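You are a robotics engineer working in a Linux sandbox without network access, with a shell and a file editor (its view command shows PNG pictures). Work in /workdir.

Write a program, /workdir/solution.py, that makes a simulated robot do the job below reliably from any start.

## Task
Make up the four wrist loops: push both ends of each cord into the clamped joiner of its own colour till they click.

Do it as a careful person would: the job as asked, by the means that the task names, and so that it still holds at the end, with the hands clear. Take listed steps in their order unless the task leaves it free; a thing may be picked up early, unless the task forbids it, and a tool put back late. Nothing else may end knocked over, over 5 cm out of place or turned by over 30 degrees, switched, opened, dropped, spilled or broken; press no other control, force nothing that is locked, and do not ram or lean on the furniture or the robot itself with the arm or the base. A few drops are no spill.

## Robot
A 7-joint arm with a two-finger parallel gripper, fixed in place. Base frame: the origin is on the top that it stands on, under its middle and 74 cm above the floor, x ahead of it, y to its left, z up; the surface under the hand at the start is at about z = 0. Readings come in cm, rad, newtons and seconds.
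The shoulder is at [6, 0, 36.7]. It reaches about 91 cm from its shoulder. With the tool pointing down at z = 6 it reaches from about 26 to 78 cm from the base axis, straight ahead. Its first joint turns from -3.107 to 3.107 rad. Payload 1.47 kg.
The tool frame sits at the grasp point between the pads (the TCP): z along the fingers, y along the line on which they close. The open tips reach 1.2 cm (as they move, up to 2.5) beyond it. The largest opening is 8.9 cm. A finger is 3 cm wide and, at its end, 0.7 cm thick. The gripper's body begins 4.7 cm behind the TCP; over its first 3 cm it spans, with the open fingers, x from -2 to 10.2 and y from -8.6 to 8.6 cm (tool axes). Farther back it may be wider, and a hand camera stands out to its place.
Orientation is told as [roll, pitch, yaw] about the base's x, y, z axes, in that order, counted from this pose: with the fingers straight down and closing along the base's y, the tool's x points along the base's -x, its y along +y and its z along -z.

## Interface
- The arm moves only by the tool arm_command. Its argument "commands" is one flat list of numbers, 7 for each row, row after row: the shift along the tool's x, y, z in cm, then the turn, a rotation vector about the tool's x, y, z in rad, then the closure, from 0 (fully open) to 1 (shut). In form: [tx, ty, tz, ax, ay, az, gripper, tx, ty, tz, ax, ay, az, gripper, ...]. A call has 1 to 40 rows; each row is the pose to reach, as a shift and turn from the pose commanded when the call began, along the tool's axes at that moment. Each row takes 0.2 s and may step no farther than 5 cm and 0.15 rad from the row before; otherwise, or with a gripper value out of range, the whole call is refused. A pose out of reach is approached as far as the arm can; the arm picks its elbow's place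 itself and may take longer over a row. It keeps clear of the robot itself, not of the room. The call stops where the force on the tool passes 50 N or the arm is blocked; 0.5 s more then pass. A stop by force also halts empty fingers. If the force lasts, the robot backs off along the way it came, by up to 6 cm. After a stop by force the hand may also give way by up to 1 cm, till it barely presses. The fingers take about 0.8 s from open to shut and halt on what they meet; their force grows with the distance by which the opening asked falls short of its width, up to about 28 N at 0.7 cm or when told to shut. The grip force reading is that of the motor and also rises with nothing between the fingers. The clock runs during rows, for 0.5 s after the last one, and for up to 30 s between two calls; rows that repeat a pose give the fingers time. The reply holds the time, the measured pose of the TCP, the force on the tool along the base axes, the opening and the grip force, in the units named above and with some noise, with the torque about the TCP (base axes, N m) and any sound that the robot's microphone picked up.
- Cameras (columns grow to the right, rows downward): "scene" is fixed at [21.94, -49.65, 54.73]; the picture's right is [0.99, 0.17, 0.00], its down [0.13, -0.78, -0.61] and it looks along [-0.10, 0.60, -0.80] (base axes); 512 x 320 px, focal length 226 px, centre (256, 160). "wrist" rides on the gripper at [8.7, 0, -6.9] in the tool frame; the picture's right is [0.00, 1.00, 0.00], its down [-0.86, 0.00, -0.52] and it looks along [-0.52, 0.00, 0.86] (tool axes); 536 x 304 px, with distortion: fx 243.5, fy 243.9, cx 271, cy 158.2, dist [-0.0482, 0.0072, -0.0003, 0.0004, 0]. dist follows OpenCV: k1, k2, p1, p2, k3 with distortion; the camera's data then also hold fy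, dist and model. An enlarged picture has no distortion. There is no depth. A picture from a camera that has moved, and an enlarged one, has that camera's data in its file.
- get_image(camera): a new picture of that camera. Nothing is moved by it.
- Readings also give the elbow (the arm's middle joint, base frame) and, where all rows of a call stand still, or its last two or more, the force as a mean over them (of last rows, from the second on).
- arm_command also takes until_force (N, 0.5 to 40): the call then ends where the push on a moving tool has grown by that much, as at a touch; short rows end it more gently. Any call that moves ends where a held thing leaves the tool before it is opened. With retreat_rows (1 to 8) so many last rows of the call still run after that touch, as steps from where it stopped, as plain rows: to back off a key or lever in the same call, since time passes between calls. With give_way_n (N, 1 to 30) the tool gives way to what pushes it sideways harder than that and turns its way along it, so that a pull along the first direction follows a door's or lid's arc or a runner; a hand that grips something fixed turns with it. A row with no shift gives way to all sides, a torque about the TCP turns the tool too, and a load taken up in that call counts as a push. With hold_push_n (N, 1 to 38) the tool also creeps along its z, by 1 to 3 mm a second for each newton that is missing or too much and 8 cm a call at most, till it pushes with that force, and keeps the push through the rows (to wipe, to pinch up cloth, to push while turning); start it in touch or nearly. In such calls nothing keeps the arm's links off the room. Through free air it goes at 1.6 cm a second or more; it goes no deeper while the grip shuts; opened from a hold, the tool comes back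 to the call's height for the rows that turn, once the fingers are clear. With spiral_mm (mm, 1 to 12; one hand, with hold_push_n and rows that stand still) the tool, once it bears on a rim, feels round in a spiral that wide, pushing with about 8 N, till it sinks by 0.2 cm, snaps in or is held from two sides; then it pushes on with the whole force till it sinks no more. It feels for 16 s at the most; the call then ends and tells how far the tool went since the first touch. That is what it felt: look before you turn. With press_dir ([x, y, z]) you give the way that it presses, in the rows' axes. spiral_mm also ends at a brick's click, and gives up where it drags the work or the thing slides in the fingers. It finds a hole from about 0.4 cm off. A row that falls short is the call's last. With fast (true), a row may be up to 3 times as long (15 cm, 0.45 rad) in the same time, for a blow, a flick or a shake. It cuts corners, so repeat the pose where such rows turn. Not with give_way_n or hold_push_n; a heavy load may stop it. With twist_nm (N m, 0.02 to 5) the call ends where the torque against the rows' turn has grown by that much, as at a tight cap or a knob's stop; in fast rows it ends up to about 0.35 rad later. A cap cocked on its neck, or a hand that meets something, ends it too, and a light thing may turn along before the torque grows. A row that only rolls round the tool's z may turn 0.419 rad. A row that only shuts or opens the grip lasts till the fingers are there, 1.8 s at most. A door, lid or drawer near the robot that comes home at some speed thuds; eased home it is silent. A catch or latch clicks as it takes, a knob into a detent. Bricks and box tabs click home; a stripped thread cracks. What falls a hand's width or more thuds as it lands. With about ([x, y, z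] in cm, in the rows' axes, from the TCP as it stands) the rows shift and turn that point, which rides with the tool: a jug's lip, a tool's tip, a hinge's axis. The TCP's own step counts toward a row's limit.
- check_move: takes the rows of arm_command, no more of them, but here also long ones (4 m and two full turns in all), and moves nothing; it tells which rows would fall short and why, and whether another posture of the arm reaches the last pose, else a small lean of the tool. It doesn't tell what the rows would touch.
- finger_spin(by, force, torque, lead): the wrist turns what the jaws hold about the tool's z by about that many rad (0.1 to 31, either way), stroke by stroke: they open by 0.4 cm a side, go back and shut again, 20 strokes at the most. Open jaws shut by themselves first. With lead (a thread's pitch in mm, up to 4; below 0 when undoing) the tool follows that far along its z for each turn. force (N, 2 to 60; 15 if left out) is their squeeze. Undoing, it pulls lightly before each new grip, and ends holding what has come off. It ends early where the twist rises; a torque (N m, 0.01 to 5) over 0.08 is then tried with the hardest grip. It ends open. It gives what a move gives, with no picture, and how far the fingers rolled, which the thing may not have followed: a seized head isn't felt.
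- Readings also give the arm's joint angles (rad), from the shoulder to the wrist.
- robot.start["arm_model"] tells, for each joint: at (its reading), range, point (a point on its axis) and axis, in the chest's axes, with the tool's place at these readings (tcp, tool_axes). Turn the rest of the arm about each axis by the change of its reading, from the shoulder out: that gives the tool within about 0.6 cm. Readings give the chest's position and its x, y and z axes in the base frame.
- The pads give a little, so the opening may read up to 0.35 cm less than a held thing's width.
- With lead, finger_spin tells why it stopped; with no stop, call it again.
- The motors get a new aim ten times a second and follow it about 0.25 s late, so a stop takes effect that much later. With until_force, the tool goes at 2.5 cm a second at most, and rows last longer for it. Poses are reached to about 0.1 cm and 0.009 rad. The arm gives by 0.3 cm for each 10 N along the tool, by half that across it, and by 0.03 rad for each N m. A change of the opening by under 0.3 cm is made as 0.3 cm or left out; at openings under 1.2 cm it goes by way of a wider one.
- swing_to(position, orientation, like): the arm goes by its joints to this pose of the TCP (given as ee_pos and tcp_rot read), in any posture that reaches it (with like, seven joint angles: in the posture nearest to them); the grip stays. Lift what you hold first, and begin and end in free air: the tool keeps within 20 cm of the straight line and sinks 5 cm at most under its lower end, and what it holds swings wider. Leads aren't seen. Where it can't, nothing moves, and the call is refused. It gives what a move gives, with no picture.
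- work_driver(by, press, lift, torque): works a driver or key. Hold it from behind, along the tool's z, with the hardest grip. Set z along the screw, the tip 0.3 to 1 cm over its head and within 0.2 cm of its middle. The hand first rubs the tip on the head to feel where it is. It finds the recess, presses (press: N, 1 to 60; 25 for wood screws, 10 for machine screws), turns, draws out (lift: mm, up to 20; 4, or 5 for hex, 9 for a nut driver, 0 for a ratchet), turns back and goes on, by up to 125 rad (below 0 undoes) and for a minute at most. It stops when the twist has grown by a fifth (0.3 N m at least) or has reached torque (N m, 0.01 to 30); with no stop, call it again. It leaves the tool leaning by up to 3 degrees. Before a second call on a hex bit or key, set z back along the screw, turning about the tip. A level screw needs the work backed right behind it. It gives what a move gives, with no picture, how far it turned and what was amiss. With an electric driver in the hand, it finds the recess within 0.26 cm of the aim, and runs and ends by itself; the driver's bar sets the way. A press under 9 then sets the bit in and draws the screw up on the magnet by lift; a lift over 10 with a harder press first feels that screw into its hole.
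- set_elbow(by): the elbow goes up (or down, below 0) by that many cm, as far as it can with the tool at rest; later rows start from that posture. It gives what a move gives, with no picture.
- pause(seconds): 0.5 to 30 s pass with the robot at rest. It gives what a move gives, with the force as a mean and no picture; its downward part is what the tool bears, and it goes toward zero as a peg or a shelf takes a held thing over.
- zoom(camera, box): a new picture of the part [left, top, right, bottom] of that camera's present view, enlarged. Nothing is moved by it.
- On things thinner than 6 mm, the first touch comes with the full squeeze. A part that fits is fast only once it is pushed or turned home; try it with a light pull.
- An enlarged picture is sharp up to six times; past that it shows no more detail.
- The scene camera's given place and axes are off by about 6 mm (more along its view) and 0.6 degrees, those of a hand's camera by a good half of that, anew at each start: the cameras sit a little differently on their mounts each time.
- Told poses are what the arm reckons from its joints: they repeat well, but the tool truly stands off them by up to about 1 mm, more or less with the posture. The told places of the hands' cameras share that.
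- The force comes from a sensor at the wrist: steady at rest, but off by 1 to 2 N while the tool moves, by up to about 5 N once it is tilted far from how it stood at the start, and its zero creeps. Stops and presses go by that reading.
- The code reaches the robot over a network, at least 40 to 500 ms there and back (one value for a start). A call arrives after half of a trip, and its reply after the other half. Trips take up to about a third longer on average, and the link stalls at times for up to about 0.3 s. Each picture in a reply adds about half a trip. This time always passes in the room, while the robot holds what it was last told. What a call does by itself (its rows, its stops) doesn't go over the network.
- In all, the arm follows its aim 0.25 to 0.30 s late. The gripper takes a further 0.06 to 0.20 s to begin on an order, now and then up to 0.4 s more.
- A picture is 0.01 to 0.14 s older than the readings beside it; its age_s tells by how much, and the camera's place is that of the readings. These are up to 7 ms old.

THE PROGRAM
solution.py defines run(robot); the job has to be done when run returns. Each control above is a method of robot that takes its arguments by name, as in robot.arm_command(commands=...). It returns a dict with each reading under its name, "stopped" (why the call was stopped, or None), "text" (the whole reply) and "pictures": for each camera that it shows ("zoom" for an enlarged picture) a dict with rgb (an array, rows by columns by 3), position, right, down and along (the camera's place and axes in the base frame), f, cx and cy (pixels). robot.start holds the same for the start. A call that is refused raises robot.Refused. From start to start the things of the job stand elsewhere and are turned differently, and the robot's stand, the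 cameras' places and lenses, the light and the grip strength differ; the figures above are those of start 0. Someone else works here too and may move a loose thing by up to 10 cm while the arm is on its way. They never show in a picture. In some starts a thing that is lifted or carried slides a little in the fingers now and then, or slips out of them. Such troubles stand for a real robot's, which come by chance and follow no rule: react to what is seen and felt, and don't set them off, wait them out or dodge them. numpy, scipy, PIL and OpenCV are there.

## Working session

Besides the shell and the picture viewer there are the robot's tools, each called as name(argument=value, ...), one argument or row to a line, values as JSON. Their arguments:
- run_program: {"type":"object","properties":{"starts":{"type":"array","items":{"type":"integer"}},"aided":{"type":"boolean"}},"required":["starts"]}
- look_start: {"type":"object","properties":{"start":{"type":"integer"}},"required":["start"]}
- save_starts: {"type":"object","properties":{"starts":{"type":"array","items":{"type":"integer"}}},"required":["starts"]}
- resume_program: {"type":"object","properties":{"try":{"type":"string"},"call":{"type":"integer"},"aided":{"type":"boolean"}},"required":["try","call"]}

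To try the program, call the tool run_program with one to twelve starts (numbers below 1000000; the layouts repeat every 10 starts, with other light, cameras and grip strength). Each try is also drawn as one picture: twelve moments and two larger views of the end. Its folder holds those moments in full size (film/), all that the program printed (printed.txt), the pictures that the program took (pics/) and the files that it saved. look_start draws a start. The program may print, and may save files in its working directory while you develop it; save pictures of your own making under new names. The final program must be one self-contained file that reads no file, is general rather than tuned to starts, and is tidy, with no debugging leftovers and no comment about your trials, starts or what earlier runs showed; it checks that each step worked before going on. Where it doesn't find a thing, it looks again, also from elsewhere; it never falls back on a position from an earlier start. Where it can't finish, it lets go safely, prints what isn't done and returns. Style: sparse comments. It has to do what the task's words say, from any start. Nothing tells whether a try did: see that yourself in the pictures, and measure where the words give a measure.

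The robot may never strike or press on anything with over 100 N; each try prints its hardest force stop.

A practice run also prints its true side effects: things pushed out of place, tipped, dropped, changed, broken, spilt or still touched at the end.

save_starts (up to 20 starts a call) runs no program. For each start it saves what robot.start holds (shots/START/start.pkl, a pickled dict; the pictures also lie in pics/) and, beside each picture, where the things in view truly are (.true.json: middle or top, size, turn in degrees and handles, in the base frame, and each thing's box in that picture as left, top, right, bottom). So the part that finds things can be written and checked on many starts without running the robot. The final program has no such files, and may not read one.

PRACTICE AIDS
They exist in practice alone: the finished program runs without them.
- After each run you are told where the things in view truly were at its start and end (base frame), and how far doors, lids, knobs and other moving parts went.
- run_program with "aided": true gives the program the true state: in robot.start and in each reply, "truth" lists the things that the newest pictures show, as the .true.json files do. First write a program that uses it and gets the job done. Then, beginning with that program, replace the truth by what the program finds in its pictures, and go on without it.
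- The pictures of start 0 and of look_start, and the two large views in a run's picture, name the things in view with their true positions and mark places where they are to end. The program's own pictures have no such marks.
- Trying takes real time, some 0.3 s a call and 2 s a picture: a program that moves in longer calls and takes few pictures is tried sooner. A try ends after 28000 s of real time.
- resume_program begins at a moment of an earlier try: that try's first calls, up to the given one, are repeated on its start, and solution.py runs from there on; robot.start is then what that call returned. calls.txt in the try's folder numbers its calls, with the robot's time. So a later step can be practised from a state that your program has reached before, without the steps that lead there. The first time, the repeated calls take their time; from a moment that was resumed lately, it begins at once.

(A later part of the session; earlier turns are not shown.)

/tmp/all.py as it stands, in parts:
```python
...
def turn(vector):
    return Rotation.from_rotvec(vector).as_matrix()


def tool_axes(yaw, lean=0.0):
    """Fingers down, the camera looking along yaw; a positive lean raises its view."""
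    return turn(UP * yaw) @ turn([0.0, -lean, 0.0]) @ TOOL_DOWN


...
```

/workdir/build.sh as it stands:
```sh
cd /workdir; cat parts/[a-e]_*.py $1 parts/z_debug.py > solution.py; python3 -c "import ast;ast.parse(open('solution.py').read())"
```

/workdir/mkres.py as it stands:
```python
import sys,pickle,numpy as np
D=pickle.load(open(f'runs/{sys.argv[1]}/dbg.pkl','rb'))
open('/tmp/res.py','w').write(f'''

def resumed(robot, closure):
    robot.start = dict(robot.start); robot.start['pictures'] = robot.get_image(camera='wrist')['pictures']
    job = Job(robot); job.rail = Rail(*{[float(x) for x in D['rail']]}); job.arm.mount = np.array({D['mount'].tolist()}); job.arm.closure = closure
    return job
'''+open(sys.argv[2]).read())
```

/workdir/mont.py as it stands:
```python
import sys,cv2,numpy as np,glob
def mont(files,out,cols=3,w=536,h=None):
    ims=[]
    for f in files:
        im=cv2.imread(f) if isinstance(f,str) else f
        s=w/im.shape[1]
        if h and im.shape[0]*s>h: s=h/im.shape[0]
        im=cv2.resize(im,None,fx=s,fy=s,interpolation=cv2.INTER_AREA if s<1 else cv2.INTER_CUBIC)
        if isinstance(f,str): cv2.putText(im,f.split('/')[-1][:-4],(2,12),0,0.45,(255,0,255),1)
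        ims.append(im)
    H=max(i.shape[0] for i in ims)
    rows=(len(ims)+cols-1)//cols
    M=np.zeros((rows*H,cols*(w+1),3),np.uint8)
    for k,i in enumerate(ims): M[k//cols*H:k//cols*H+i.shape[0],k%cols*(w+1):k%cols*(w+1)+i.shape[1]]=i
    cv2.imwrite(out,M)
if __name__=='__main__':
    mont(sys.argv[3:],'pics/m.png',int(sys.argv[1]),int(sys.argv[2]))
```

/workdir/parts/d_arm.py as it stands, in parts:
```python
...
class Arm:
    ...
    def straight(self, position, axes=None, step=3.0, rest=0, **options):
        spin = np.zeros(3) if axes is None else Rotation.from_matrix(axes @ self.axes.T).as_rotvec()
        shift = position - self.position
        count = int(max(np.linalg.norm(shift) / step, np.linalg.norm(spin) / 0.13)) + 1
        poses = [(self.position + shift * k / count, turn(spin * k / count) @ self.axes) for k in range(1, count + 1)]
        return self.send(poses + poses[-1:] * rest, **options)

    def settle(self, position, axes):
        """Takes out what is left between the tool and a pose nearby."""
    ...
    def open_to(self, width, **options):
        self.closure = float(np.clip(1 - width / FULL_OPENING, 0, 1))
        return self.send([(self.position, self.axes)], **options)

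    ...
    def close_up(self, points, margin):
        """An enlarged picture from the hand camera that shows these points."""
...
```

```bash
cd /workdir && cat > /tmp/x.py <<'E'

def run(robot):
    job = resumed(robot, 1.0); arm = job.arm; rail = job.rail; n = rail.inward
    hole = np.array([52.69,-14.1,2.98]); tip = np.array([-2.89,0.02,2.19]); axes = tool_axes(rail.yaw)
    arm.axes = axes; arm.settle(hole - 0.25*n - axes@tip, axes)
    def show(t):
        e = arm.true_position + arm.true_axes@tip - hole
        print(t, 'depth %.2f lat %.2f z %.2f' % (e@n, e@rail.along, e[2]), 'F', np.array([arm.force@n, arm.force@rail.along, arm.force[2]]), 'tilt', Rotation.from_matrix(axes.T@arm.true_axes).as_rotvec()*100, 'w', arm.width, arm.sounds)
    for k in range(12):
        load = arm.force
        level = turn(0.7 * Rotation.from_matrix(axes @ arm.true_axes.T).as_rotvec())
        arm.straight(arm.position + 0.2*n + 0.013*(load - n*(load@n)), level@arm.axes, rest=2, loaded=True); show('push')
        if -arm.force@n > 13: break
    arm.close_up(hole - n*1.5, 25)
    arm.straight(arm.true_position, arm.true_axes, rest=2, loaded=True); show('relax')
    p0 = arm.true_position.copy()
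    arm.open_to(1.6); arm.close_up(hole - n*1.5, 25)
    for back in (1.2, 1.5, 1.8, 2.1, 2.4):
        arm.settle(p0 - n*back, axes); arm.open_to(0); arm.straight(arm.position, rest=2, loaded=True); show('back %.1f' % back); arm.close_up(hole - n*1.5, 25)
        arm.open_to(1.6)
    arm.settle(p0 - n*1.8, axes); arm.open_to(0)
    for k in range(20):
        e = arm.true_position + arm.true_axes@tip - hole; e -= n*(e@n)
        level = turn(0.7 * Rotation.from_matrix(axes @ arm.true_axes.T).as_rotvec())
        arm.straight(arm.position + 0.2*n - 0.7*e, level@arm.axes, rest=2, loaded=True); show('rear')
        if -arm.force@n > 38 or arm.sounds: break
    arm.close_up(hole - n*1.5, 25)
E
python3 mkres.py 016_start13 /tmp/x.py; sh build.sh /tmp/res.py
```

```text
(no output)
```

resume_program(
  try="016_start13",
  call=138,
)

```text
start 13: the program ran to its end; ended at 284 s after 63 calls; force stops 0; side effects: blue loop cord left is still touched; picture: runs/017_start13/film.png
truly, at the start (base frame, cm): red loop cord middle [48.1, -36.2, 0.3]; red cord end middle [47.7, -26.3, 0.5], turned -11.0 degrees; red cord end middle [52.0, -27.1, 0.5], turned -11.0 degrees; black loop cord middle [8.9, -32.7, 0.2]; black cord end middle [6.7, -23.0, 0.5], turned 0.0 degrees; black cord end middle [11.1, -23.0, 0.5], turned 0.0 degrees; green loop cord middle [74.6, -26.0, 0.3]; green cord end middle [71.6, -16.5, 0.5], turned 5.0 degrees; green cord end middle [76.0, -16.2, 0.5], turned 5.0 degrees; blue loop cord middle [29.6, -33.4, 0.3]; blue cord end middle [23.5, -25.6, 0.5], turned 25.0 degrees; blue cord end middle [27.5, -23.7, 0.5], turned 25.0 degrees
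truly, at the end (base frame, cm): red loop cord middle [29.8, -19.9, 1.6]; black loop cord middle [8.9, -32.7, 0.2]; black cord end middle [6.7, -23.0, 0.5], turned 0.0 degrees; black cord end middle [11.1, -23.0, 0.5], turned 0.0 degrees; green loop cord middle [74.6, -26.0, 0.3]; green cord end middle [71.6, -16.5, 0.5], turned 5.0 degrees; blue loop cord middle [50.8, -24.0, 0.8]; blue cord end middle [52.6, -14.6, 3.0], turned -11.0 degrees; blue cord end middle [42.2, -19.3, 0.5], turned 65.0 degrees; wrist loop card middle [42.3, 7.7, 9.0], turned -10.0 degrees
push depth -0.02 lat 0.02 z -0.08 F [-0.6   0.21  0.  ] tilt [ 0.3  -0.5   0.12] w 1.0 []
push depth 0.11 lat -0.02 z -0.11 F [-0.64  0.1  -0.09] tilt [-0.    0.4   0.12] w 1.0 []
push depth 0.22 lat 0.01 z -0.08 F [-3.13 -0.58  0.29] tilt [0.2  0.   0.32] w 1.0 []
push depth 0.24 lat 0.01 z -0.06 F [-5.28 -0.23  0.19] tilt [ 0.4   0.6  -0.18] w 1.0 []
push depth 0.32 lat -0.02 z 0.01 F [-6.52 -0.65  0.85] tilt [ 0.2  -0.2   0.12] w 1.0 []
push depth 0.36 lat -0.02 z 0.01 F [-8.84 -0.98  2.09] tilt [-0.5   0.3  -0.08] w 1.0 []
push depth 0.59 lat -0.01 z 0.06 F [-8.57 -0.38  0.44] tilt [-0.2   0.3   0.62] w 1.0 []
push depth 0.59 lat -0.00 z 0.06 F [-10.77   0.35   0.94] tilt [-0.2   0.3   0.02] w 1.0 []
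push depth 0.63 lat -0.00 z 0.06 F [-12.4    0.15   0.34] tilt [0.9  0.   0.12] w 1.0 []
push depth 0.64 lat -0.02 z 0.07 F [-14.55  -0.87   0.81] tilt [-0.2  -0.    0.52] w 1.0 []
relax depth 0.64 lat -0.02 z 0.07 F [-2.38 -0.64  0.29] tilt [-0.2  -0.    0.32] w 1.0 []
back 1.2 depth -0.54 lat 0.01 z 0.08 F [-0.42  0.38  0.04] tilt [-0.2  -0.    0.52] w 1.0 []
back 1.5 depth -0.87 lat -0.06 z 0.04 F [-0.78 -0.03  0.11] tilt [-0.2   0.   -0.38] w 1.0 []
back 1.8 depth -1.10 lat -0.08 z -0.02 F [-0.36 -0.19  0.04] tilt [-0.2   0.   -0.58] w 0.84 []
back 2.1 depth -1.48 lat -0.03 z 0.07 F [-0.71 -0.15 -0.31] tilt [-0.2  -0.    0.72] w 0.32 []
back 2.4 depth -1.74 lat -0.06 z 0.07 F [0.37 0.22 0.05] tilt [-0.   -0.4  -0.18] w 0.32 []
rear depth -1.23 lat -0.06 z 0.04 F [-3.55 -0.1   0.44] tilt [-0.2   0.3   0.32] w 0.76 []
rear depth -1.22 lat -0.04 z 0.04 F [-5.71 -1.06  0.75] tilt [-0.2   0.7   0.62] w 0.76 []
rear depth -1.20 lat 0.01 z 0.02 F [-8.32 -0.85  1.04] tilt [ 0.3   0.5  -0.18] w 0.76 []
rear depth -1.20 lat 0.01 z 0.02 F [-10.34   0.87   0.17] tilt [0.7  0.9  0.32] w 0.76 []
rear depth -1.19 lat 0.01 z 0.01 F [-12.15  -0.4    0.02] tilt [ 0.   -0.2   0.52] w 0.76 []
rear depth -1.17 lat -0.00 z 0.02 F [-15.34   0.94   0.  ] tilt [-0.    0.7   0.52] w 0.76 []
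rear depth -1.16 lat 0.00 z 0.02 F [-16.63   0.03   0.03] tilt [-0.2   0.6   0.52] w 0.76 []
rear depth -1.14 lat 0.02 z 0.02 F [-19.17   0.06  -0.1 ] tilt [0.5  0.1  0.52] w 0.76 []
rear depth -1.12 lat 0.02 z 0.02 F [-21.1    0.92  -0.18] tilt [ 0.4   0.2  -0.18] w 0.76 []
rear depth -0.67 lat -0.02 z 0.00 F [-19.01   0.7   -0.03] tilt [-0.2  -0.    0.02] w 0.76 ['snap']
END t 283.6 calls 63 pics 9 real 112 failures {'red': 0, 'black': 0, 'green': 0, 'blue': 0}
```

```bash
cd /workdir; d=$(ls -d runs/017*); python3 mont.py 3 536 $d/pics/*zoom.png
```

```text
(no output)
```

View /workdir/pics/m.png

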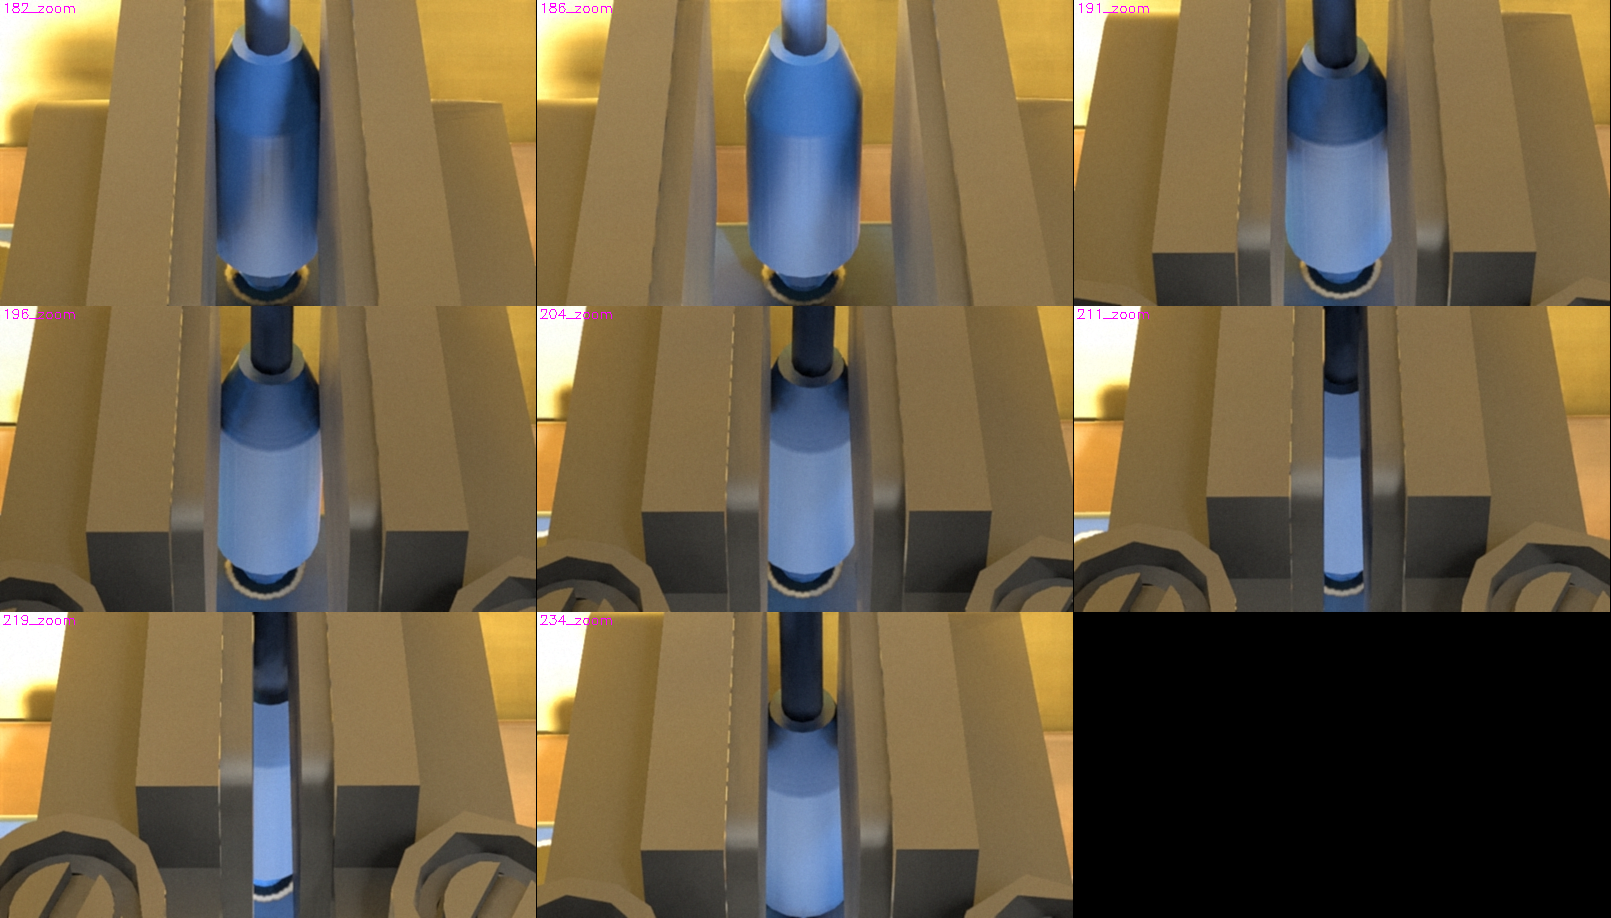

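```bash
cd /workdir && cat parts/a_head.py parts/b_rail.py
```

```text
"""Makes up four wrist loops: both ends of each cord go into the joiner of its colour.

Lengths are in cm, angles in rad, and all places are in the robot's base frame.
"""
import copy
import itertools

import cv2
import numpy as np
from scipy import ndimage
from scipy.optimize import least_squares
from scipy.sparse.csgraph import dijkstra
from scipy.spatial import cKDTree
from scipy.spatial.transform import Rotation

COLOURS = ("red", "black", "green", "blue")
UP = np.array([0.0, 0.0, 1.0])
TOOL_DOWN = np.diag([-1.0, 1.0, -1.0])

SHOULDER = np.array([6.0, 0.0, 0.0])
STAND = np.array([[-13.5, -13.0], [14.0, 21.0]])
SHOULDER_HEIGHT = 36.7
UPPER_ARM, FOREARM = 29.8, 35.1
ELBOW_BACK = 6.0
FULL_OPENING = 8.88
FINGER_TIP = 2.52
TRAVEL_HEIGHT = 9.5
HOVER_HEIGHT = 12.0

JOINER_PITCH = 7.6
HOLE_PITCH = 2.6
HOLE_HEIGHT = 3.0
RIM_RADIUS = 0.36

PLUG_RADIUS = 0.5
PLUG_TIP = 1.75
PIN_LENGTH = 1.1
CORD_LENGTH = 32.0
GRIP_BACK = 1.1
SIGHT_RANGE = 48.0
# A plug's radius along its axis, from the cord behind it to the pin's tip.
STATIONS = np.arange(-2.6, PLUG_TIP + 0.01, 0.075)
PROFILE = STATIONS, np.interp(STATIONS, [-1.76, -1.74, -1.15, 0.64, 0.66, 1.4, 1.75], [0.17, 0.31, 0.5, 0.5, 0.26, 0.28, 0.1])
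# Spots (ahead, aside, weight) that a plug covers (+) or leaves bare (-).
PROBES = np.array([(a, b, 1) for a in (-1.1, -0.55, 0, 0.5) for b in (-0.3, 0.3)]
                  + [(a, 0, 2) for a in (-3.0, -2.5, -2.0, 1.0, 1.4)]
                  + [(a, b, -1) for a in (-2.4, -1.0, 0.2, 1.5) for b in (-0.9, 0.9)]
                  + [(a, b, -1) for a in (2.3, 2.8) for b in (-0.3, 0, 0.3)]).T


def heading(angle):
    return np.array([np.cos(angle), np.sin(angle), 0.0])


def wrap(angle):
    return (angle + np.pi) % (2 * np.pi) - np.pi


def polar(point):
    x, y = point[0] - SHOULDER[0], point[1] - SHOULDER[1]
    return np.hypot(x, y), np.arctan2(y, x)


def stand_distance(points):
    """Level distance from the plate that carries the robot."""
    outside = np.maximum(STAND[0] - points[..., :2], points[..., :2] - STAND[1])
    return np.linalg.norm(np.maximum(outside, 0), axis=-1)


def turn(vector):
    return Rotation.from_rotvec(vector).as_matrix()


def tool_axes(yaw, lean=0.0):
    """Fingers down, the camera looking along yaw; a positive lean raises its view."""
    return turn(UP * yaw) @ turn([0.0, -lean, 0.0]) @ TOOL_DOWN


def ramp(value, low, high):
    return np.clip((value - low) / (high - low), 0.0, 1.0)


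def blur(image, sigma):
    return cv2.GaussianBlur(image, (0, 0), sigma)


def sample(image, pixels):
    pixels = np.asarray(pixels, float)
    return ndimage.map_coordinates(image, [pixels[..., 1], pixels[..., 0]], order=1, mode="nearest")


class View:
    """A picture with its camera. mount corrects the camera's place (3) and turn (3) in its own axes."""

    def __init__(self, picture, mount=np.zeros(6)):
        self.rgb = np.asarray(picture["rgb"], np.float32)[..., :3]
        self.told_position = np.array(picture["position"], float)
        axes = np.array([picture[k] for k in ("right", "down", "along")], float).T
        self.told_axes = Rotation.from_matrix(axes).as_matrix()
        self.focal = np.array([picture["f"], picture.get("fy", picture["f"])], float)
        self.centre = np.array([picture["cx"], picture["cy"]], float)
        self.dist = np.array(picture.get("dist", np.zeros(5)), float)
        self.hidden = np.zeros(self.rgb.shape[:2], np.uint8)
        self.set_mount(mount)

    def set_mount(self, mount):
        self.position = self.told_position + self.told_axes @ mount[:3]
        self.axes = self.told_axes @ turn(mount[3:])

    def project(self, points):
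        local = (np.asarray(points, float) - self.position) @ self.axes
        depth = np.maximum(local[..., 2], 1e-3)
        x, y = local[..., 0] / depth, local[..., 1] / depth
        r2 = np.minimum(x * x + y * y, 3.0)
        k1, k2, p1, p2, k3 = self.dist
        scale = 1 + r2 * (k1 + r2 * (k2 + r2 * k3))
        bent = np.stack([x * scale + 2 * p1 * x * y + p2 * (r2 + 2 * x * x),
                         y * scale + 2 * p2 * x * y + p1 * (r2 + 2 * y * y)], -1)
        return np.where(local[..., 2:] > 1.0, bent * self.focal + self.centre, -1e3)

    def holds(self, pixels, margin=0):
        size = np.array(self.rgb.shape[1::-1]) - 1
        return np.all((pixels >= margin) & (pixels <= size - margin), -1)

    def warp(self, points):
        """The picture at a grid of points, and which of them it covers."""
        pixels = self.project(points).astype(np.float32)
        patch = cv2.remap(self.rgb, pixels, None, cv2.INTER_LINEAR, borderMode=cv2.BORDER_REPLICATE)
        return patch, self.holds(pixels)

    def shows(self, points):
        """Which points lie in the picture, hidden neither by the fingers nor by the robot's stand."""
        pixels = self.project(points)
        column, row = np.moveaxis(np.clip(pixels, 0, np.array(self.rgb.shape[1::-1]) - 1).astype(int), -1, 0)
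        shown = self.holds(pixels, 1) & (self.hidden[row, column] == 0)
        for z in (6.5, 10.5):
            share = (z - points[..., 2:]) / (self.position[2] - points[..., 2:])
            shown &= stand_distance(points + share * (self.position - points)) > 0.7
        return shown


class Grid:
    """A level square raster round a point."""

    def __init__(self, centre, half, step):
        self.step = step
        self.origin = np.asarray(centre, float)[:2] - half
        self.size = int(2 * half / step) + 1

    def points(self, z):
        x, y = np.meshgrid(*(o + self.step * np.arange(self.size) for o in self.origin))
        return np.stack([x, y, np.full_like(x, z)], -1)

    def pixels(self, points):
        return (np.asarray(points)[..., :2] - self.origin) / self.step

    def place(self, row, column, z=0.0):
        return np.array([*(self.origin + self.step * np.array([column, row])), z])


def log_colours(rgb):
    logs = np.log(rgb + 8.0)
    return logs[..., 0] - logs[..., 1], logs[..., 2] - logs[..., 1], logs[..., 1]


def is_wood(rgb):
    warm, cool, _ = log_colours(rgb)
    glaring = (rgb[..., 1] > 225) & (cool < -0.25)
    return ((cool < -0.55) | glaring) & (warm > -0.05) & (warm < 0.45) & (rgb[..., 1] > 35)


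def wood_colour(rgb):
    wood = is_wood(rgb)
    return np.median(rgb[wood], 0) if wood.sum() > 200 else np.float32([220, 185, 70])


def colour_maps(rgb, wood):
    """How much each pixel looks like each colour (0 to 1), judged against the table's wood."""
    warm, cool, light = log_colours(rgb)
    wood_warm, _, wood_light = log_colours(wood)
    warm, light = warm - wood_warm, light - wood_light
    bluish = ramp(cool, -0.15, 0.1)
    return {"red": ramp(warm, 0.15, 0.6) * ramp(cool, -0.9, -0.6),
            "green": ramp(-warm, 0.12, 0.55) * (1 - bluish),
            "blue": ramp(-warm, 0.25, 0.55) * bluish,
            "black": ramp(-light, 0.3, 1.0) * ramp(cool, -0.7, -0.25) * ramp(-abs(warm + 0.12), -0.5, -0.3)}


class Rail:
    """The clamp: the middle of its row of holes, and the heading in which ends go in."""

    def __init__(self, x, y, yaw, z=HOLE_HEIGHT):
        self.middle = np.array([x, y, z])
        self.yaw = yaw
        self.inward = heading(yaw)
        self.along = heading(yaw - np.pi / 2)

    def joiner(self, colour):
        return self.middle + self.along * JOINER_PITCH * (COLOURS.index(colour) - 1.5)

    def hole(self, colour, side):
        return self.joiner(colour) + self.along * side * HOLE_PITCH / 2

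    def holes(self):
        return np.array([self.hole(colour, side) for colour in COLOURS for side in (-1, 1)])

    def place(self, along, out, z=0.0):
        return (self.middle + self.along * along - self.inward * out) * [1, 1, 0] + UP * z

    def local(self, points):
        """Distance along the rail, and out in front of it."""
        offset = np.asarray(points)[..., :2] - self.middle[:2]
        return offset @ self.along[:2], -offset @ self.inward[:2]

    def distance(self, points):
        """Level distance from the clamp's board."""
        along, out = self.local(points)
        return np.hypot(np.maximum(abs(along) - 17.5, 0), np.maximum(abs(out + 2.7) - 3.2, 0))

    def covers(self, points):
        return self.distance(points) < 0.1


def find_rail(view):
    """The rail's rough pose from its row of coloured joiners, and how well it fits (0 to 1)."""
    grid = Grid([0, 0], 85, 0.4)
    patch, seen = view.warp(grid.points(3.5))
    wood = wood_colour(patch[seen]) if seen.any() else wood_colour(view.rgb)
    maps = {k: blur(m * seen, 1.5) for k, m in colour_maps(patch, wood).items()}
    warm, cool, _ = log_colours(patch)
    maps["black"] = blur(ramp(cool, -0.45, -0.15) * ramp(-patch[..., 0] / wood[0], -0.9, -0.5) * seen, 1.5)
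    brown = blur(ramp(warm - cool, 0.2, 0.45) * seen, 1.5)
    table = blur(np.float32(is_wood(patch) & seen), 3)
    rows, columns = np.nonzero(maps["green"] > 0.25)
    if not len(rows):
        return None, 0.0
    seeds = np.stack([columns, rows], -1)
    best = (None, 0.0)
    for yaw in np.radians(np.arange(0, 360, 2)):
        inward, along = heading(yaw)[:2], heading(yaw - np.pi / 2)[:2]

        def at(image, slot, back=0.0):
            return sample(image, seeds + (along * (slot - 2) * JOINER_PITCH + inward * back) / grid.step)

        fit = np.prod([at(maps[colour], slot) for slot, colour in enumerate(COLOURS)], 0) ** 0.25
        fit *= np.mean([at(brown, slot) for slot in (-0.55, 0.5, 1.5, 2.5, 3.55)], 0)
        fit *= np.mean([at(table, slot, -7) for slot in range(4)], 0)
        k = np.argmax(fit)
        if fit[k] > best[1]:
            middle = grid.place(rows[k], columns[k])[:2] - along * JOINER_PITCH / 2 - inward * 1.2
            best = (Rail(*middle, yaw), fit[k])
    return best


def peak(score):
    """Sub-pixel row and column of a map's highest point."""
    where = np.unravel_index(np.argmax(score), score.shape)
    fine = np.array(where, float)
    for axis in range(2):
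        line = score[:, where[1]] if axis == 0 else score[where[0]]
        k = where[axis]
        if 0 < k < len(line) - 1:
            fine[axis] += 0.5 * (line[k - 1] - line[k + 1]) / min(line[k - 1] - 2 * line[k] + line[k + 1], -1e-9)
    return fine


def rim_scores(view, rail, centre, half_width, half_height, step=0.025):
    """How well a hole's pale rim fits at each point of the joiners' face round centre."""
    reach = int(0.52 / step)
    across = step * np.arange(-int(half_width / step) - reach, int(half_width / step) + reach + 1)
    height = step * np.arange(-int(half_height / step) - reach, int(half_height / step) + reach + 1)
    points = centre + across[None, :, None] * rail.along + height[:, None, None] * UP
    patch, seen = view.warp(points)
    radius = step * np.hypot(*np.mgrid[-reach:reach + 1, -reach:reach + 1])
    template = np.exp(-0.5 * ((radius - RIM_RADIUS) / 0.05) ** 2).astype(np.float32)
    score = cv2.matchTemplate(patch.min(2), template, cv2.TM_CCOEFF_NORMED)
    whole = ndimage.minimum_filter(seen, 2 * reach + 1)[reach:-reach, reach:-reach]
    return score * whole, points[reach:-reach, reach:-reach]


def point_at(points, fine):
    return np.array([ndimage.map_coordinates(points[..., k], fine[:, None], order=1)[0] for k in range(3)])


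def find_holes(view, rail, colour, slack):
    """Pixels of a joiner's two holes, by side; empty where they don't show clearly."""
    step = 0.025
    score, points = rim_scores(view, rail, rail.joiner(colour), HOLE_PITCH / 2 + slack, slack, step)
    gap = round(HOLE_PITCH / step)
    loose = ndimage.maximum_filter(score, 9)
    pair = np.minimum(loose[:, :-gap], loose[:, gap:])
    row, column = np.unravel_index(np.argmax(pair), pair.shape)
    if pair[row, column] < 0.35:
        return {}
    found = {}
    for side, middle in ((-1, column), (1, column + gap)):
        window = np.s_[max(row - 8, 0):row + 9, max(middle - 8, 0):middle + 9]
        found[side] = view.project(point_at(points[window], peak(score[window])))
    return found


def adjust(sightings, rail):
    """The rail's pose and the hand camera's mount that best explain all hole sightings."""
    def misses(unknown):
        trial = Rail(*unknown[:4])
        for view in {s[0] for s in sightings}:
            view.set_mount(unknown[4:])
        errors = [(view.project(trial.hole(colour, side)) - pixel) / view.focal[0]
                  * np.linalg.norm(trial.joiner(colour) - view.told_position)
                  for view, colour, side, pixel in sightings]
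        priors = (unknown[3:] - start[3:]) / [0.1, 0.4, 0.4, 0.4, 0.006, 0.006, 0.006]
        return np.concatenate([np.ravel(errors) / 0.03, priors])

    start = np.array([*rail.middle[:2], rail.yaw, HOLE_HEIGHT, *np.zeros(6)])
    best = least_squares(misses, start, loss="soft_l1", x_scale="jac").x
    return Rail(*best[:4]), best[4:], 0.03 * np.mean(abs(misses(best)[:-7]))
```

```bash
cd /workdir && cat parts/c_cords.py parts/d_arm.py
```

```text
def disc(radius):
    size = 2 * int(radius) + 1
    return cv2.getStructuringElement(cv2.MORPH_ELLIPSE, (size, size))


def weighted_blur(image, weight, sigma):
    return blur(image * weight[..., None], sigma) / (blur(weight, sigma)[..., None] + 1e-9)


def colour_index(shade, bulk):
    """Which colour a pixel has, from its shade: its channels as shares of the wood's round it."""
    red, green, blue = np.moveaxis(np.log(shade + 1e-3), -1, 0)
    return np.select([green - red < -0.22,
                      green - red > 0.1 + 0.6 * np.maximum(blue - green, 0),
                      (blue > 0) & (blue - red > 0.6 + 0.9 * bulk)], [0, 2, 3], 1)


def coverage(shade):
    """How much of each pixel a cord takes up: it is darker than a shadow, or of another hue."""
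    red, green, blue = np.moveaxis(shade, -1, 0)
    darkest = np.minimum(red, green)
    hue = (np.maximum(blue, red) - darkest) / (darkest + 0.45)
    return np.maximum(np.minimum(ramp(darkest, 0.92, 0.55), ramp(hue, 0.1, 0.5)), ramp(darkest, 0.7, 0.4))


def bare_wood(patch, step):
    green = blur(patch[..., 1], 0.05 / step)
    wood = is_wood(patch) & (green > 0.75 * cv2.morphologyEx(green, cv2.MORPH_CLOSE, disc(0.42 / step)))
    return np.uint8(wood)


class Plug:
    """A cord's end: its middle, and the heading in which its pin points."""

    def __init__(self, x, y, yaw):
        self.middle = np.array([x, y, PLUG_RADIUS])
        self.yaw = yaw

    def local(self, points):
        offset = np.asarray(points)[..., :2] - self.middle[:2]
        return offset @ heading(self.yaw)[:2], offset @ heading(self.yaw + np.pi / 2)[:2]

    def place(self, ahead, aside):
        return self.middle + np.multiply.outer(ahead, heading(self.yaw)) + np.multiply.outer(aside, heading(self.yaw + np.pi / 2))


def in_line(points, point, reach, width):
    ahead, aside = Plug(*point[:3]).local(points)
    return (abs(ahead) < reach) & (abs(aside) < width)


def silhouette(points, eye, middle, axis, softness):
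    """How far (0 to 1) the sight lines from eye through points meet a plug with its cord."""
    rays = points - eye
    rays /= np.linalg.norm(rays, axis=-1, keepdims=True)
    slant = rays @ axis
    offset = eye - middle
    nearest = offset - rays * ((rays @ offset - slant * (axis @ offset)) / (1 - slant ** 2))[..., None]
    ahead = nearest @ axis
    aside = np.linalg.norm(nearest - ahead[..., None] * axis, axis=-1)
    gaps = np.hypot((ahead[..., None] - PROFILE[0]) * (np.sqrt(1 - slant ** 2) / np.maximum(abs(slant), 0.3))[..., None],
                    aside[..., None]) - PROFILE[1]
    return ramp(-gaps.min(-1), -softness, softness)


class Sight:
    """What one picture shows of the table round a point: thin things, cords and plugs by colour."""

    def __init__(self, view, rail, centre, half, step=0.1, height=0.35):
        self.view, self.grid, self.height = view, Grid(centre, half, step), height
        points = self.grid.points(height)
        patch, _ = view.warp(points)
        self.seen = view.shows(points) & (np.linalg.norm(points - view.position, axis=-1) < SIGHT_RANGE)
        self.seen &= np.linalg.norm(points[..., :2] - centre[:2], axis=-1) < half - step
        wood = cv2.erode(bare_wood(patch, step) * self.seen, disc(0.15 / step))
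        self.table = (cv2.morphologyEx(wood, cv2.MORPH_CLOSE, disc(1.5 / step)) > 0) & self.seen & ~rail.covers(points)
        ground = weighted_blur(patch, np.float32(wood), 0.5 / step)
        self.shade = (patch + 4) / (ground + 4)
        self.thing = np.float32(coverage(self.shade) * self.table)
        self.colour = self.colours(0.15)
        self.patch = patch

    def colours(self, reach):
        bulk = cv2.dilate(blur(self.thing, 0.3 / self.grid.step), disc(0.4 / self.grid.step))
        return colour_index(weighted_blur(self.shade, self.thing ** 4, reach / self.grid.step), bulk)

    def at(self, image, points):
        return sample(np.float32(image), self.grid.pixels(points))

    def covers(self, points, margin=0.5):
        inner = cv2.erode(np.uint8(self.seen), disc(margin / self.grid.step), borderValue=0)
        return self.at(inner, points) > 0.5

    def cords(self):
        """Points on the middle lines of cords, as rows of x, y, heading and colour index."""
        step = self.grid.step
        smooth = blur(self.thing, 0.22 / step)
        xx, yy, xy = (cv2.Sobel(smooth, cv2.CV_32F, *order) / (2 * step) ** 2 for order in ((2, 0), (0, 2), (1, 1)))
        pieces, _ = ndimage.label(smooth > 0.2, np.ones((3, 3)))
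        sizeable = (np.bincount(pieces.ravel())[pieces] * step ** 2 > 1.2) & (pieces > 0)
        inner = cv2.erode(np.uint8(self.table), disc(0.6 / step)) > 0
        rows, columns = np.nonzero(sizeable & inner & (xx + yy < -1.5))
        pixels = np.stack([columns, rows], -1)
        across = 0.5 * np.arctan2(-2 * xy, yy - xx)[rows, columns]
        normal = np.stack([np.cos(across), np.sin(across)], -1)
        crest = smooth[rows, columns] >= np.maximum(sample(smooth, pixels + normal), sample(smooth, pixels - normal))
        found = np.column_stack([self.grid.origin + step * pixels, across + np.pi / 2, self.colours(0.5)[rows, columns]])[crest]
        found = found[np.sort(np.unique(np.round(found[:, :2] / 0.3), axis=0, return_index=True)[1])]
        return found[[np.sum(in_line(found, point, 1.0, 0.2)) > 3 for point in found]] if len(found) else found

    def fit_plug(self, guess, own):
        """The plug pose near guess that matches the own-coloured pixels best, and its misfit."""
        ahead, aside = np.meshgrid(np.arange(-2.3, 2.5, 0.1), np.arange(-1.1, 1.15, 0.1))
        points = guess.place(ahead.ravel(), aside.ravel()) - UP * (PLUG_RADIUS - self.height)
        shown, foreign = self.at(own, points), self.at(self.thing - own, points)
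        softness = 0.04 + np.linalg.norm(guess.middle - self.view.position) / self.view.focal[0]

        def misses(pose):
            model = silhouette(points, self.view.position, Plug(*pose).middle, heading(pose[2]), softness)
            return model - np.clip(model, shown, shown + 0.75 * foreign)

        best = least_squares(misses, [*guess.middle[:2], guess.yaw], diff_step=1e-4, x_scale=[1, 1, 0.5], max_nfev=12)
        return Plug(*best.x), np.mean(best.fun ** 2)

    def plugs(self, colour):
        """The plugs of a colour that show whole, the clearest first."""
        own = self.thing * (self.colour == COLOURS.index(colour))
        bulk = blur(own, 0.4 / self.grid.step)
        rows, columns = np.nonzero((bulk > 0.5) & (bulk == cv2.dilate(bulk, disc(0.6 / self.grid.step))))
        yaws, shifts = (a.ravel() for a in np.meshgrid(np.arange(0, 2 * np.pi, 0.13), np.arange(-0.4, 1.0, 0.2)))
        fits = []
        for row, column in sorted(zip(rows, columns), key=lambda spot: -bulk[spot])[:8]:
            blob = self.grid.place(row, column, PLUG_RADIUS)
            trials = [Plug(*(blob + shift * heading(yaw))[:2], yaw) for yaw, shift in zip(yaws, shifts)]
            score = self.at(own, np.array([trial.place(*PROBES[:2]) for trial in trials])) @ PROBES[2]
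            plug, misfit = self.fit_plug(trials[np.argmax(score)], own)
            plug.info = (score.max(), misfit)
            if misfit < 0.06 and self.at(self.table, plug.place(*PROBES[:2])).mean() > 0.92:
                fits.append((misfit, plug))
        found = []
        for _, plug in sorted(fits, key=lambda fit: fit[0]):
            if all(np.linalg.norm(plug.middle - other.middle) > 0.8 for other in found):
                found.append(plug)
        return found[:2]


def held_plug(view, middle, axis):
    """The middle and axis of the plug between the fingers, from a guess at them, and the misfit."""
    aside = np.cross(UP, axis)
    ahead, across = np.meshgrid(np.arange(-2.4, 2.8, 0.04), np.arange(-0.4, 0.41, 0.04))
    points = middle + ahead[..., None] * axis + across[..., None] * aside
    warm, cool, _ = log_colours(view.warp(points)[0])
    wood_warm, wood_cool, _ = log_colours(wood_colour(view.rgb))
    shown = ramp(np.hypot(warm - wood_warm, cool - wood_cool), 0.25, 0.6).ravel()

    def pose(change):
        return middle + change[0] * axis + change[1] * aside, axis * np.cos(change[2]) + UP * np.sin(change[2])

    def misses(change):
        return silhouette(points.reshape(-1, 3), view.position, *pose(change), 0.05) - shown

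    start = min(([shift, 0.0, pitch] for shift in np.arange(-0.8, 0.81, 0.2) for pitch in (-0.2, 0.0, 0.2)),
                key=lambda change: np.sum(misses(change) ** 2))
    best = least_squares(lambda change: misses(change - 1), np.add(start, 1), diff_step=1e-2, max_nfev=15)
    return *pose(best.x - 1), np.mean(best.fun ** 2)


def cord_lengths(points, start):
    """The shortest way along a cord's points from the one nearest to start, bridging small gaps."""
    gaps = np.linalg.norm(points[:, None, :2] - points[None, :, :2], axis=-1)
    first = np.linalg.norm(points[:, :2] - start[:2], axis=1)
    return first.min() + dijkstra(np.where(gaps < 1.5, gaps, 0), indices=np.argmin(first))


def fold(position, axes):
    """How far the wrist is from the shoulder, and how far the upright elbow stands behind it."""
    wrist = position - 24.7 * axes[:, 2]
    out, up = polar(wrist)[0] - 7.6, wrist[2] - SHOULDER_HEIGHT
    span = np.hypot(out, up)
    opening = np.arccos(np.clip((UPPER_ARM ** 2 + span ** 2 - FOREARM ** 2) / (2 * UPPER_ARM * span), -1, 1))
    return span, -UPPER_ARM * np.cos(np.arctan2(up, out) + opening)


class Arm:
    """Moves the tool by poses in the base frame and keeps the newest readings."""

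    def __init__(self, robot):
        self.robot = robot
        self.sounds = []
        self.note(robot.start)
        self.position, self.axes = self.true_position, self.true_axes
        self.closure = 0.0
        self.mount = np.zeros(6)
        self.lens = View(robot.start["pictures"]["wrist"])
        self.camera_place = self.axes.T @ (self.lens.position - self.position)
        self.camera_axes = self.axes.T @ self.lens.axes

    def note(self, reply):
        if reply.get("heard"):
            self.sounds.append(str(reply["heard"]))
        if "ee_pos" in reply:
            self.true_position = np.array(reply["ee_pos"], float)
            self.true_axes = Rotation.from_euler("xyz", reply["tcp_rot"]).as_matrix() @ TOOL_DOWN
            self.force = np.array(reply.get("mean force", reply["contact_force"]), float)
            self.width = reply["gripper_width"]
            self.squeeze = reply["grasp_force"]
            self.elbow = np.array(reply["elbow"], float)
            self.joints = np.array(reply["joint angles"], float)
        return reply

    @property
    def yaw(self):
        return np.arctan2(self.axes[1, 1], self.axes[0, 1]) - np.pi / 2

    @property
    def lean(self):
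        return np.arcsin(np.clip(-self.axes[2, 0], -1, 1))

    @property
    def twist(self):
        """The tool's yaw from the radial direction; the wrist's range is about 0 to 2 pi of it."""
        by_joint = np.pi - self.joints[6]
        return by_joint + wrap(self.yaw - polar(self.position)[1] - by_joint)

    def rows(self, poses):
        return [[*self.axes.T @ (position - self.position),
                 *Rotation.from_matrix(self.axes.T @ axes).as_rotvec(), self.closure] for position, axes in poses]

    def send(self, poses, loaded=False, **options):
        """Runs closely spaced poses; returns why the arm stopped early, if it did."""
        while poses:
            rows = np.array(self.rows(poses[:40]))
            turned = np.linalg.norm(rows[:, 3:6], axis=1) > 2.8
            count = np.argmax(turned) if turned.any() else len(rows)
            reply = self.note(self.robot.arm_command(commands=rows[:count].ravel().tolist(), **options))
            (self.position, self.axes), poses = poses[count - 1], poses[count:]
            off = np.linalg.norm(self.true_position - self.position)
            if reply["stopped"] or (off > 1.0 and not loaded):
                self.position, self.axes = self.true_position, self.true_axes
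                return reply["stopped"] or "fell short"
            if not loaded:
                self.position = self.position + 0.3 * (self.true_position - self.position)
                self.axes = turn(0.3 * Rotation.from_matrix(self.true_axes @ self.axes.T).as_rotvec()) @ self.axes
        return None

    def straight(self, position, axes=None, step=3.0, rest=0, **options):
        spin = np.zeros(3) if axes is None else Rotation.from_matrix(axes @ self.axes.T).as_rotvec()
        shift = position - self.position
        count = int(max(np.linalg.norm(shift) / step, np.linalg.norm(spin) / 0.13)) + 1
        poses = [(self.position + shift * k / count, turn(spin * k / count) @ self.axes) for k in range(1, count + 1)]
        return self.send(poses + poses[-1:] * rest, **options)

    def settle(self, position, axes):
        """Takes out what is left between the tool and a pose nearby."""
        for _ in range(3):
            miss = position - self.true_position
            tilt = axes @ self.true_axes.T
            if np.linalg.norm(miss) < 0.05 and Rotation.from_matrix(tilt).magnitude() < 0.005:
                break
            self.straight(self.position + miss, tilt @ self.axes, loaded=True)

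    def route(self, stations, step=3.5, turn_step=0.13):
        """Poses through (position, yaw, lean) stations, going round the base and within the wrist's range."""
        last = np.array([*polar(self.position), self.position[2], self.twist, self.lean])
        poses = []
        for position, yaw, lean in stations:
            radius, bearing = polar(position)
            twist = last[3] if yaw is None else (yaw - bearing) % (2 * np.pi)
            change = np.array([radius, bearing, position[2], twist, lean]) - last
            change[1] = wrap(change[1])
            length = np.linalg.norm([change[0], change[1] * max(radius, last[0]), change[2]])
            count = int(max(length / step, np.hypot(change[1] + change[3], change[4]) / turn_step)) + 1
            for k in range(1, count + 1):
                r, b, z, t, tip = last + change * k / count
                place, axes = SHOULDER + r * heading(b) + z * UP, tool_axes(b + t, tip)
                while fold(place, axes)[1] > ELBOW_BACK and place[2] > min(last[2], position[2]) + 0.1:
                    place[2] -= 0.1
                poses.append((place, axes))
            last = last + change
        return poses

    def travel(self, *stations, rest=0, **options):
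        """Follows a route in legs short enough for the elbow to be kept up between them."""
        poses = self.route(stations)
        legs = np.array_split(np.arange(len(poses)), (len(poses) + 7) // 8)
        for leg in legs:
            stopped = self.send([poses[k] for k in leg] + poses[-1:] * rest * (leg is legs[-1]), **options)
            if stopped:
                return stopped
            self.raise_elbow()

    def can_travel(self, *stations):
        for scale in (1, 2, 4):
            poses = self.route(stations, 10.0 * scale, 0.6 * scale)
            if len(poses) <= 40:
                break
        try:
            reply = self.note(self.robot.check_move(commands=np.ravel(self.rows(poses)).tolist()))
        except self.robot.Refused:
            return False
        return "fall short" not in reply["text"]

    def straighten_elbow(self):
        """Swings the elbow back into the arm's upright plane; the tool must point down, in free air."""
        span, back = fold(self.position, self.axes)
        shoulder = np.arcsin(-back / UPPER_ARM) - 0.177
        elbow = np.arccos((UPPER_ARM ** 2 + FOREARM ** 2 - span ** 2) / (2 * UPPER_ARM * FOREARM))
        elbow = 3.54 - elbow
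        like = [polar(self.position)[1], shoulder, 0.0, elbow, 0.0, np.pi - shoulder - elbow, np.pi - self.twist]
        angles = Rotation.from_matrix(self.axes @ TOOL_DOWN).as_euler("xyz")
        try:
            self.note(self.robot.swing_to(position=self.position.tolist(), orientation=angles.tolist(), like=like))
        except self.robot.Refused:
            self.note(self.robot.set_elbow(by=30))
        self.position, self.axes = self.true_position, self.true_axes

    def raise_elbow(self):
        """Takes the elbow back up where it has sagged to one side."""
        bearing = polar(self.position - 24.7 * self.axes[:, 2])[1]
        if abs((self.elbow - SHOULDER) @ heading(bearing + np.pi / 2)) > 6:
            self.note(self.robot.set_elbow(by=15))
            self.position, self.axes = self.true_position, self.true_axes

    def rise(self, height=TRAVEL_HEIGHT, **options):
        if self.position[2] < height - 0.3:
            return self.straight(self.position * [1, 1, 0] + UP * height, step=2.0, **options)

    def touch_down(self, height):
        """Lowers the fingertips lightly on to the table, which they should meet at this height."""
        self.straight(self.position * [1, 1, 0] + UP * (height - 0.3), step=0.12, rest=1, until_force=3)
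        return self.true_position[2]

    def open_to(self, width, **options):
        self.closure = float(np.clip(1 - width / FULL_OPENING, 0, 1))
        return self.send([(self.position, self.axes)], **options)

    def camera_station(self, target, yaw, lean, distance):
        """The station that has target in the middle of the hand camera's picture."""
        axes = tool_axes(yaw, lean)
        return target - axes @ (self.camera_place + distance * self.camera_axes[:, 2]), yaw, lean

    def camera_at(self, position, axes):
        """The hand camera as it would stand with the tool at this pose."""
        view = copy.copy(self.lens)
        view.told_position, view.told_axes = position + axes @ self.camera_place, axes @ self.camera_axes
        view.set_mount(self.mount)
        return view

    def mark_hand(self, view):
        """Marks what the fingers hide in a view from the hand camera."""
        half = self.width / 2
        tiers = ((FINGER_TIP + 0.2, 0.95), (0.8, 1.5), (-1.2, 1.6), (-2.2, 4.2), (-5.0, 5.5))
        side = np.array([[1.75, half + spread, z] for z, spread in tiers] + [[-3.0, half + 5.5, -5.0]])
        outline = np.vstack([side, side[::-1] * [1, -1, 1]])
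        view.hidden = np.zeros_like(view.hidden)
        cv2.fillPoly(view.hidden, [np.int32(view.project(self.true_position + outline @ self.true_axes.T))], 1)
        return view

    def hand_mask(self):
        return self.mark_hand(self.camera_at(self.true_position, self.true_axes)).hidden

    def picture(self, camera="wrist"):
        picture = self.note(self.robot.get_image(camera=camera))["pictures"][camera]
        return self.mark_hand(View(picture, self.mount)) if camera == "wrist" else View(picture)

    def close_up(self, points, margin):
        """An enlarged picture from the hand camera that shows these points."""
        pixels = self.camera_at(self.true_position, self.true_axes).project(np.atleast_2d(points))
        size = np.array(self.lens.rgb.shape[1::-1], float)
        share = np.clip(np.max((np.ptp(pixels, axis=0) + 2 * margin) / size), 1 / 6, 0.98)
        corner = np.clip((pixels.min(0) + pixels.max(0) - share * size) / 2, 0, size * (1 - share))
        reply = self.note(self.robot.zoom(camera="wrist", box=[*corner.tolist(), *(corner + share * size).tolist()]))
        return self.mark_hand(View(reply["pictures"]["zoom"], self.mount))
```

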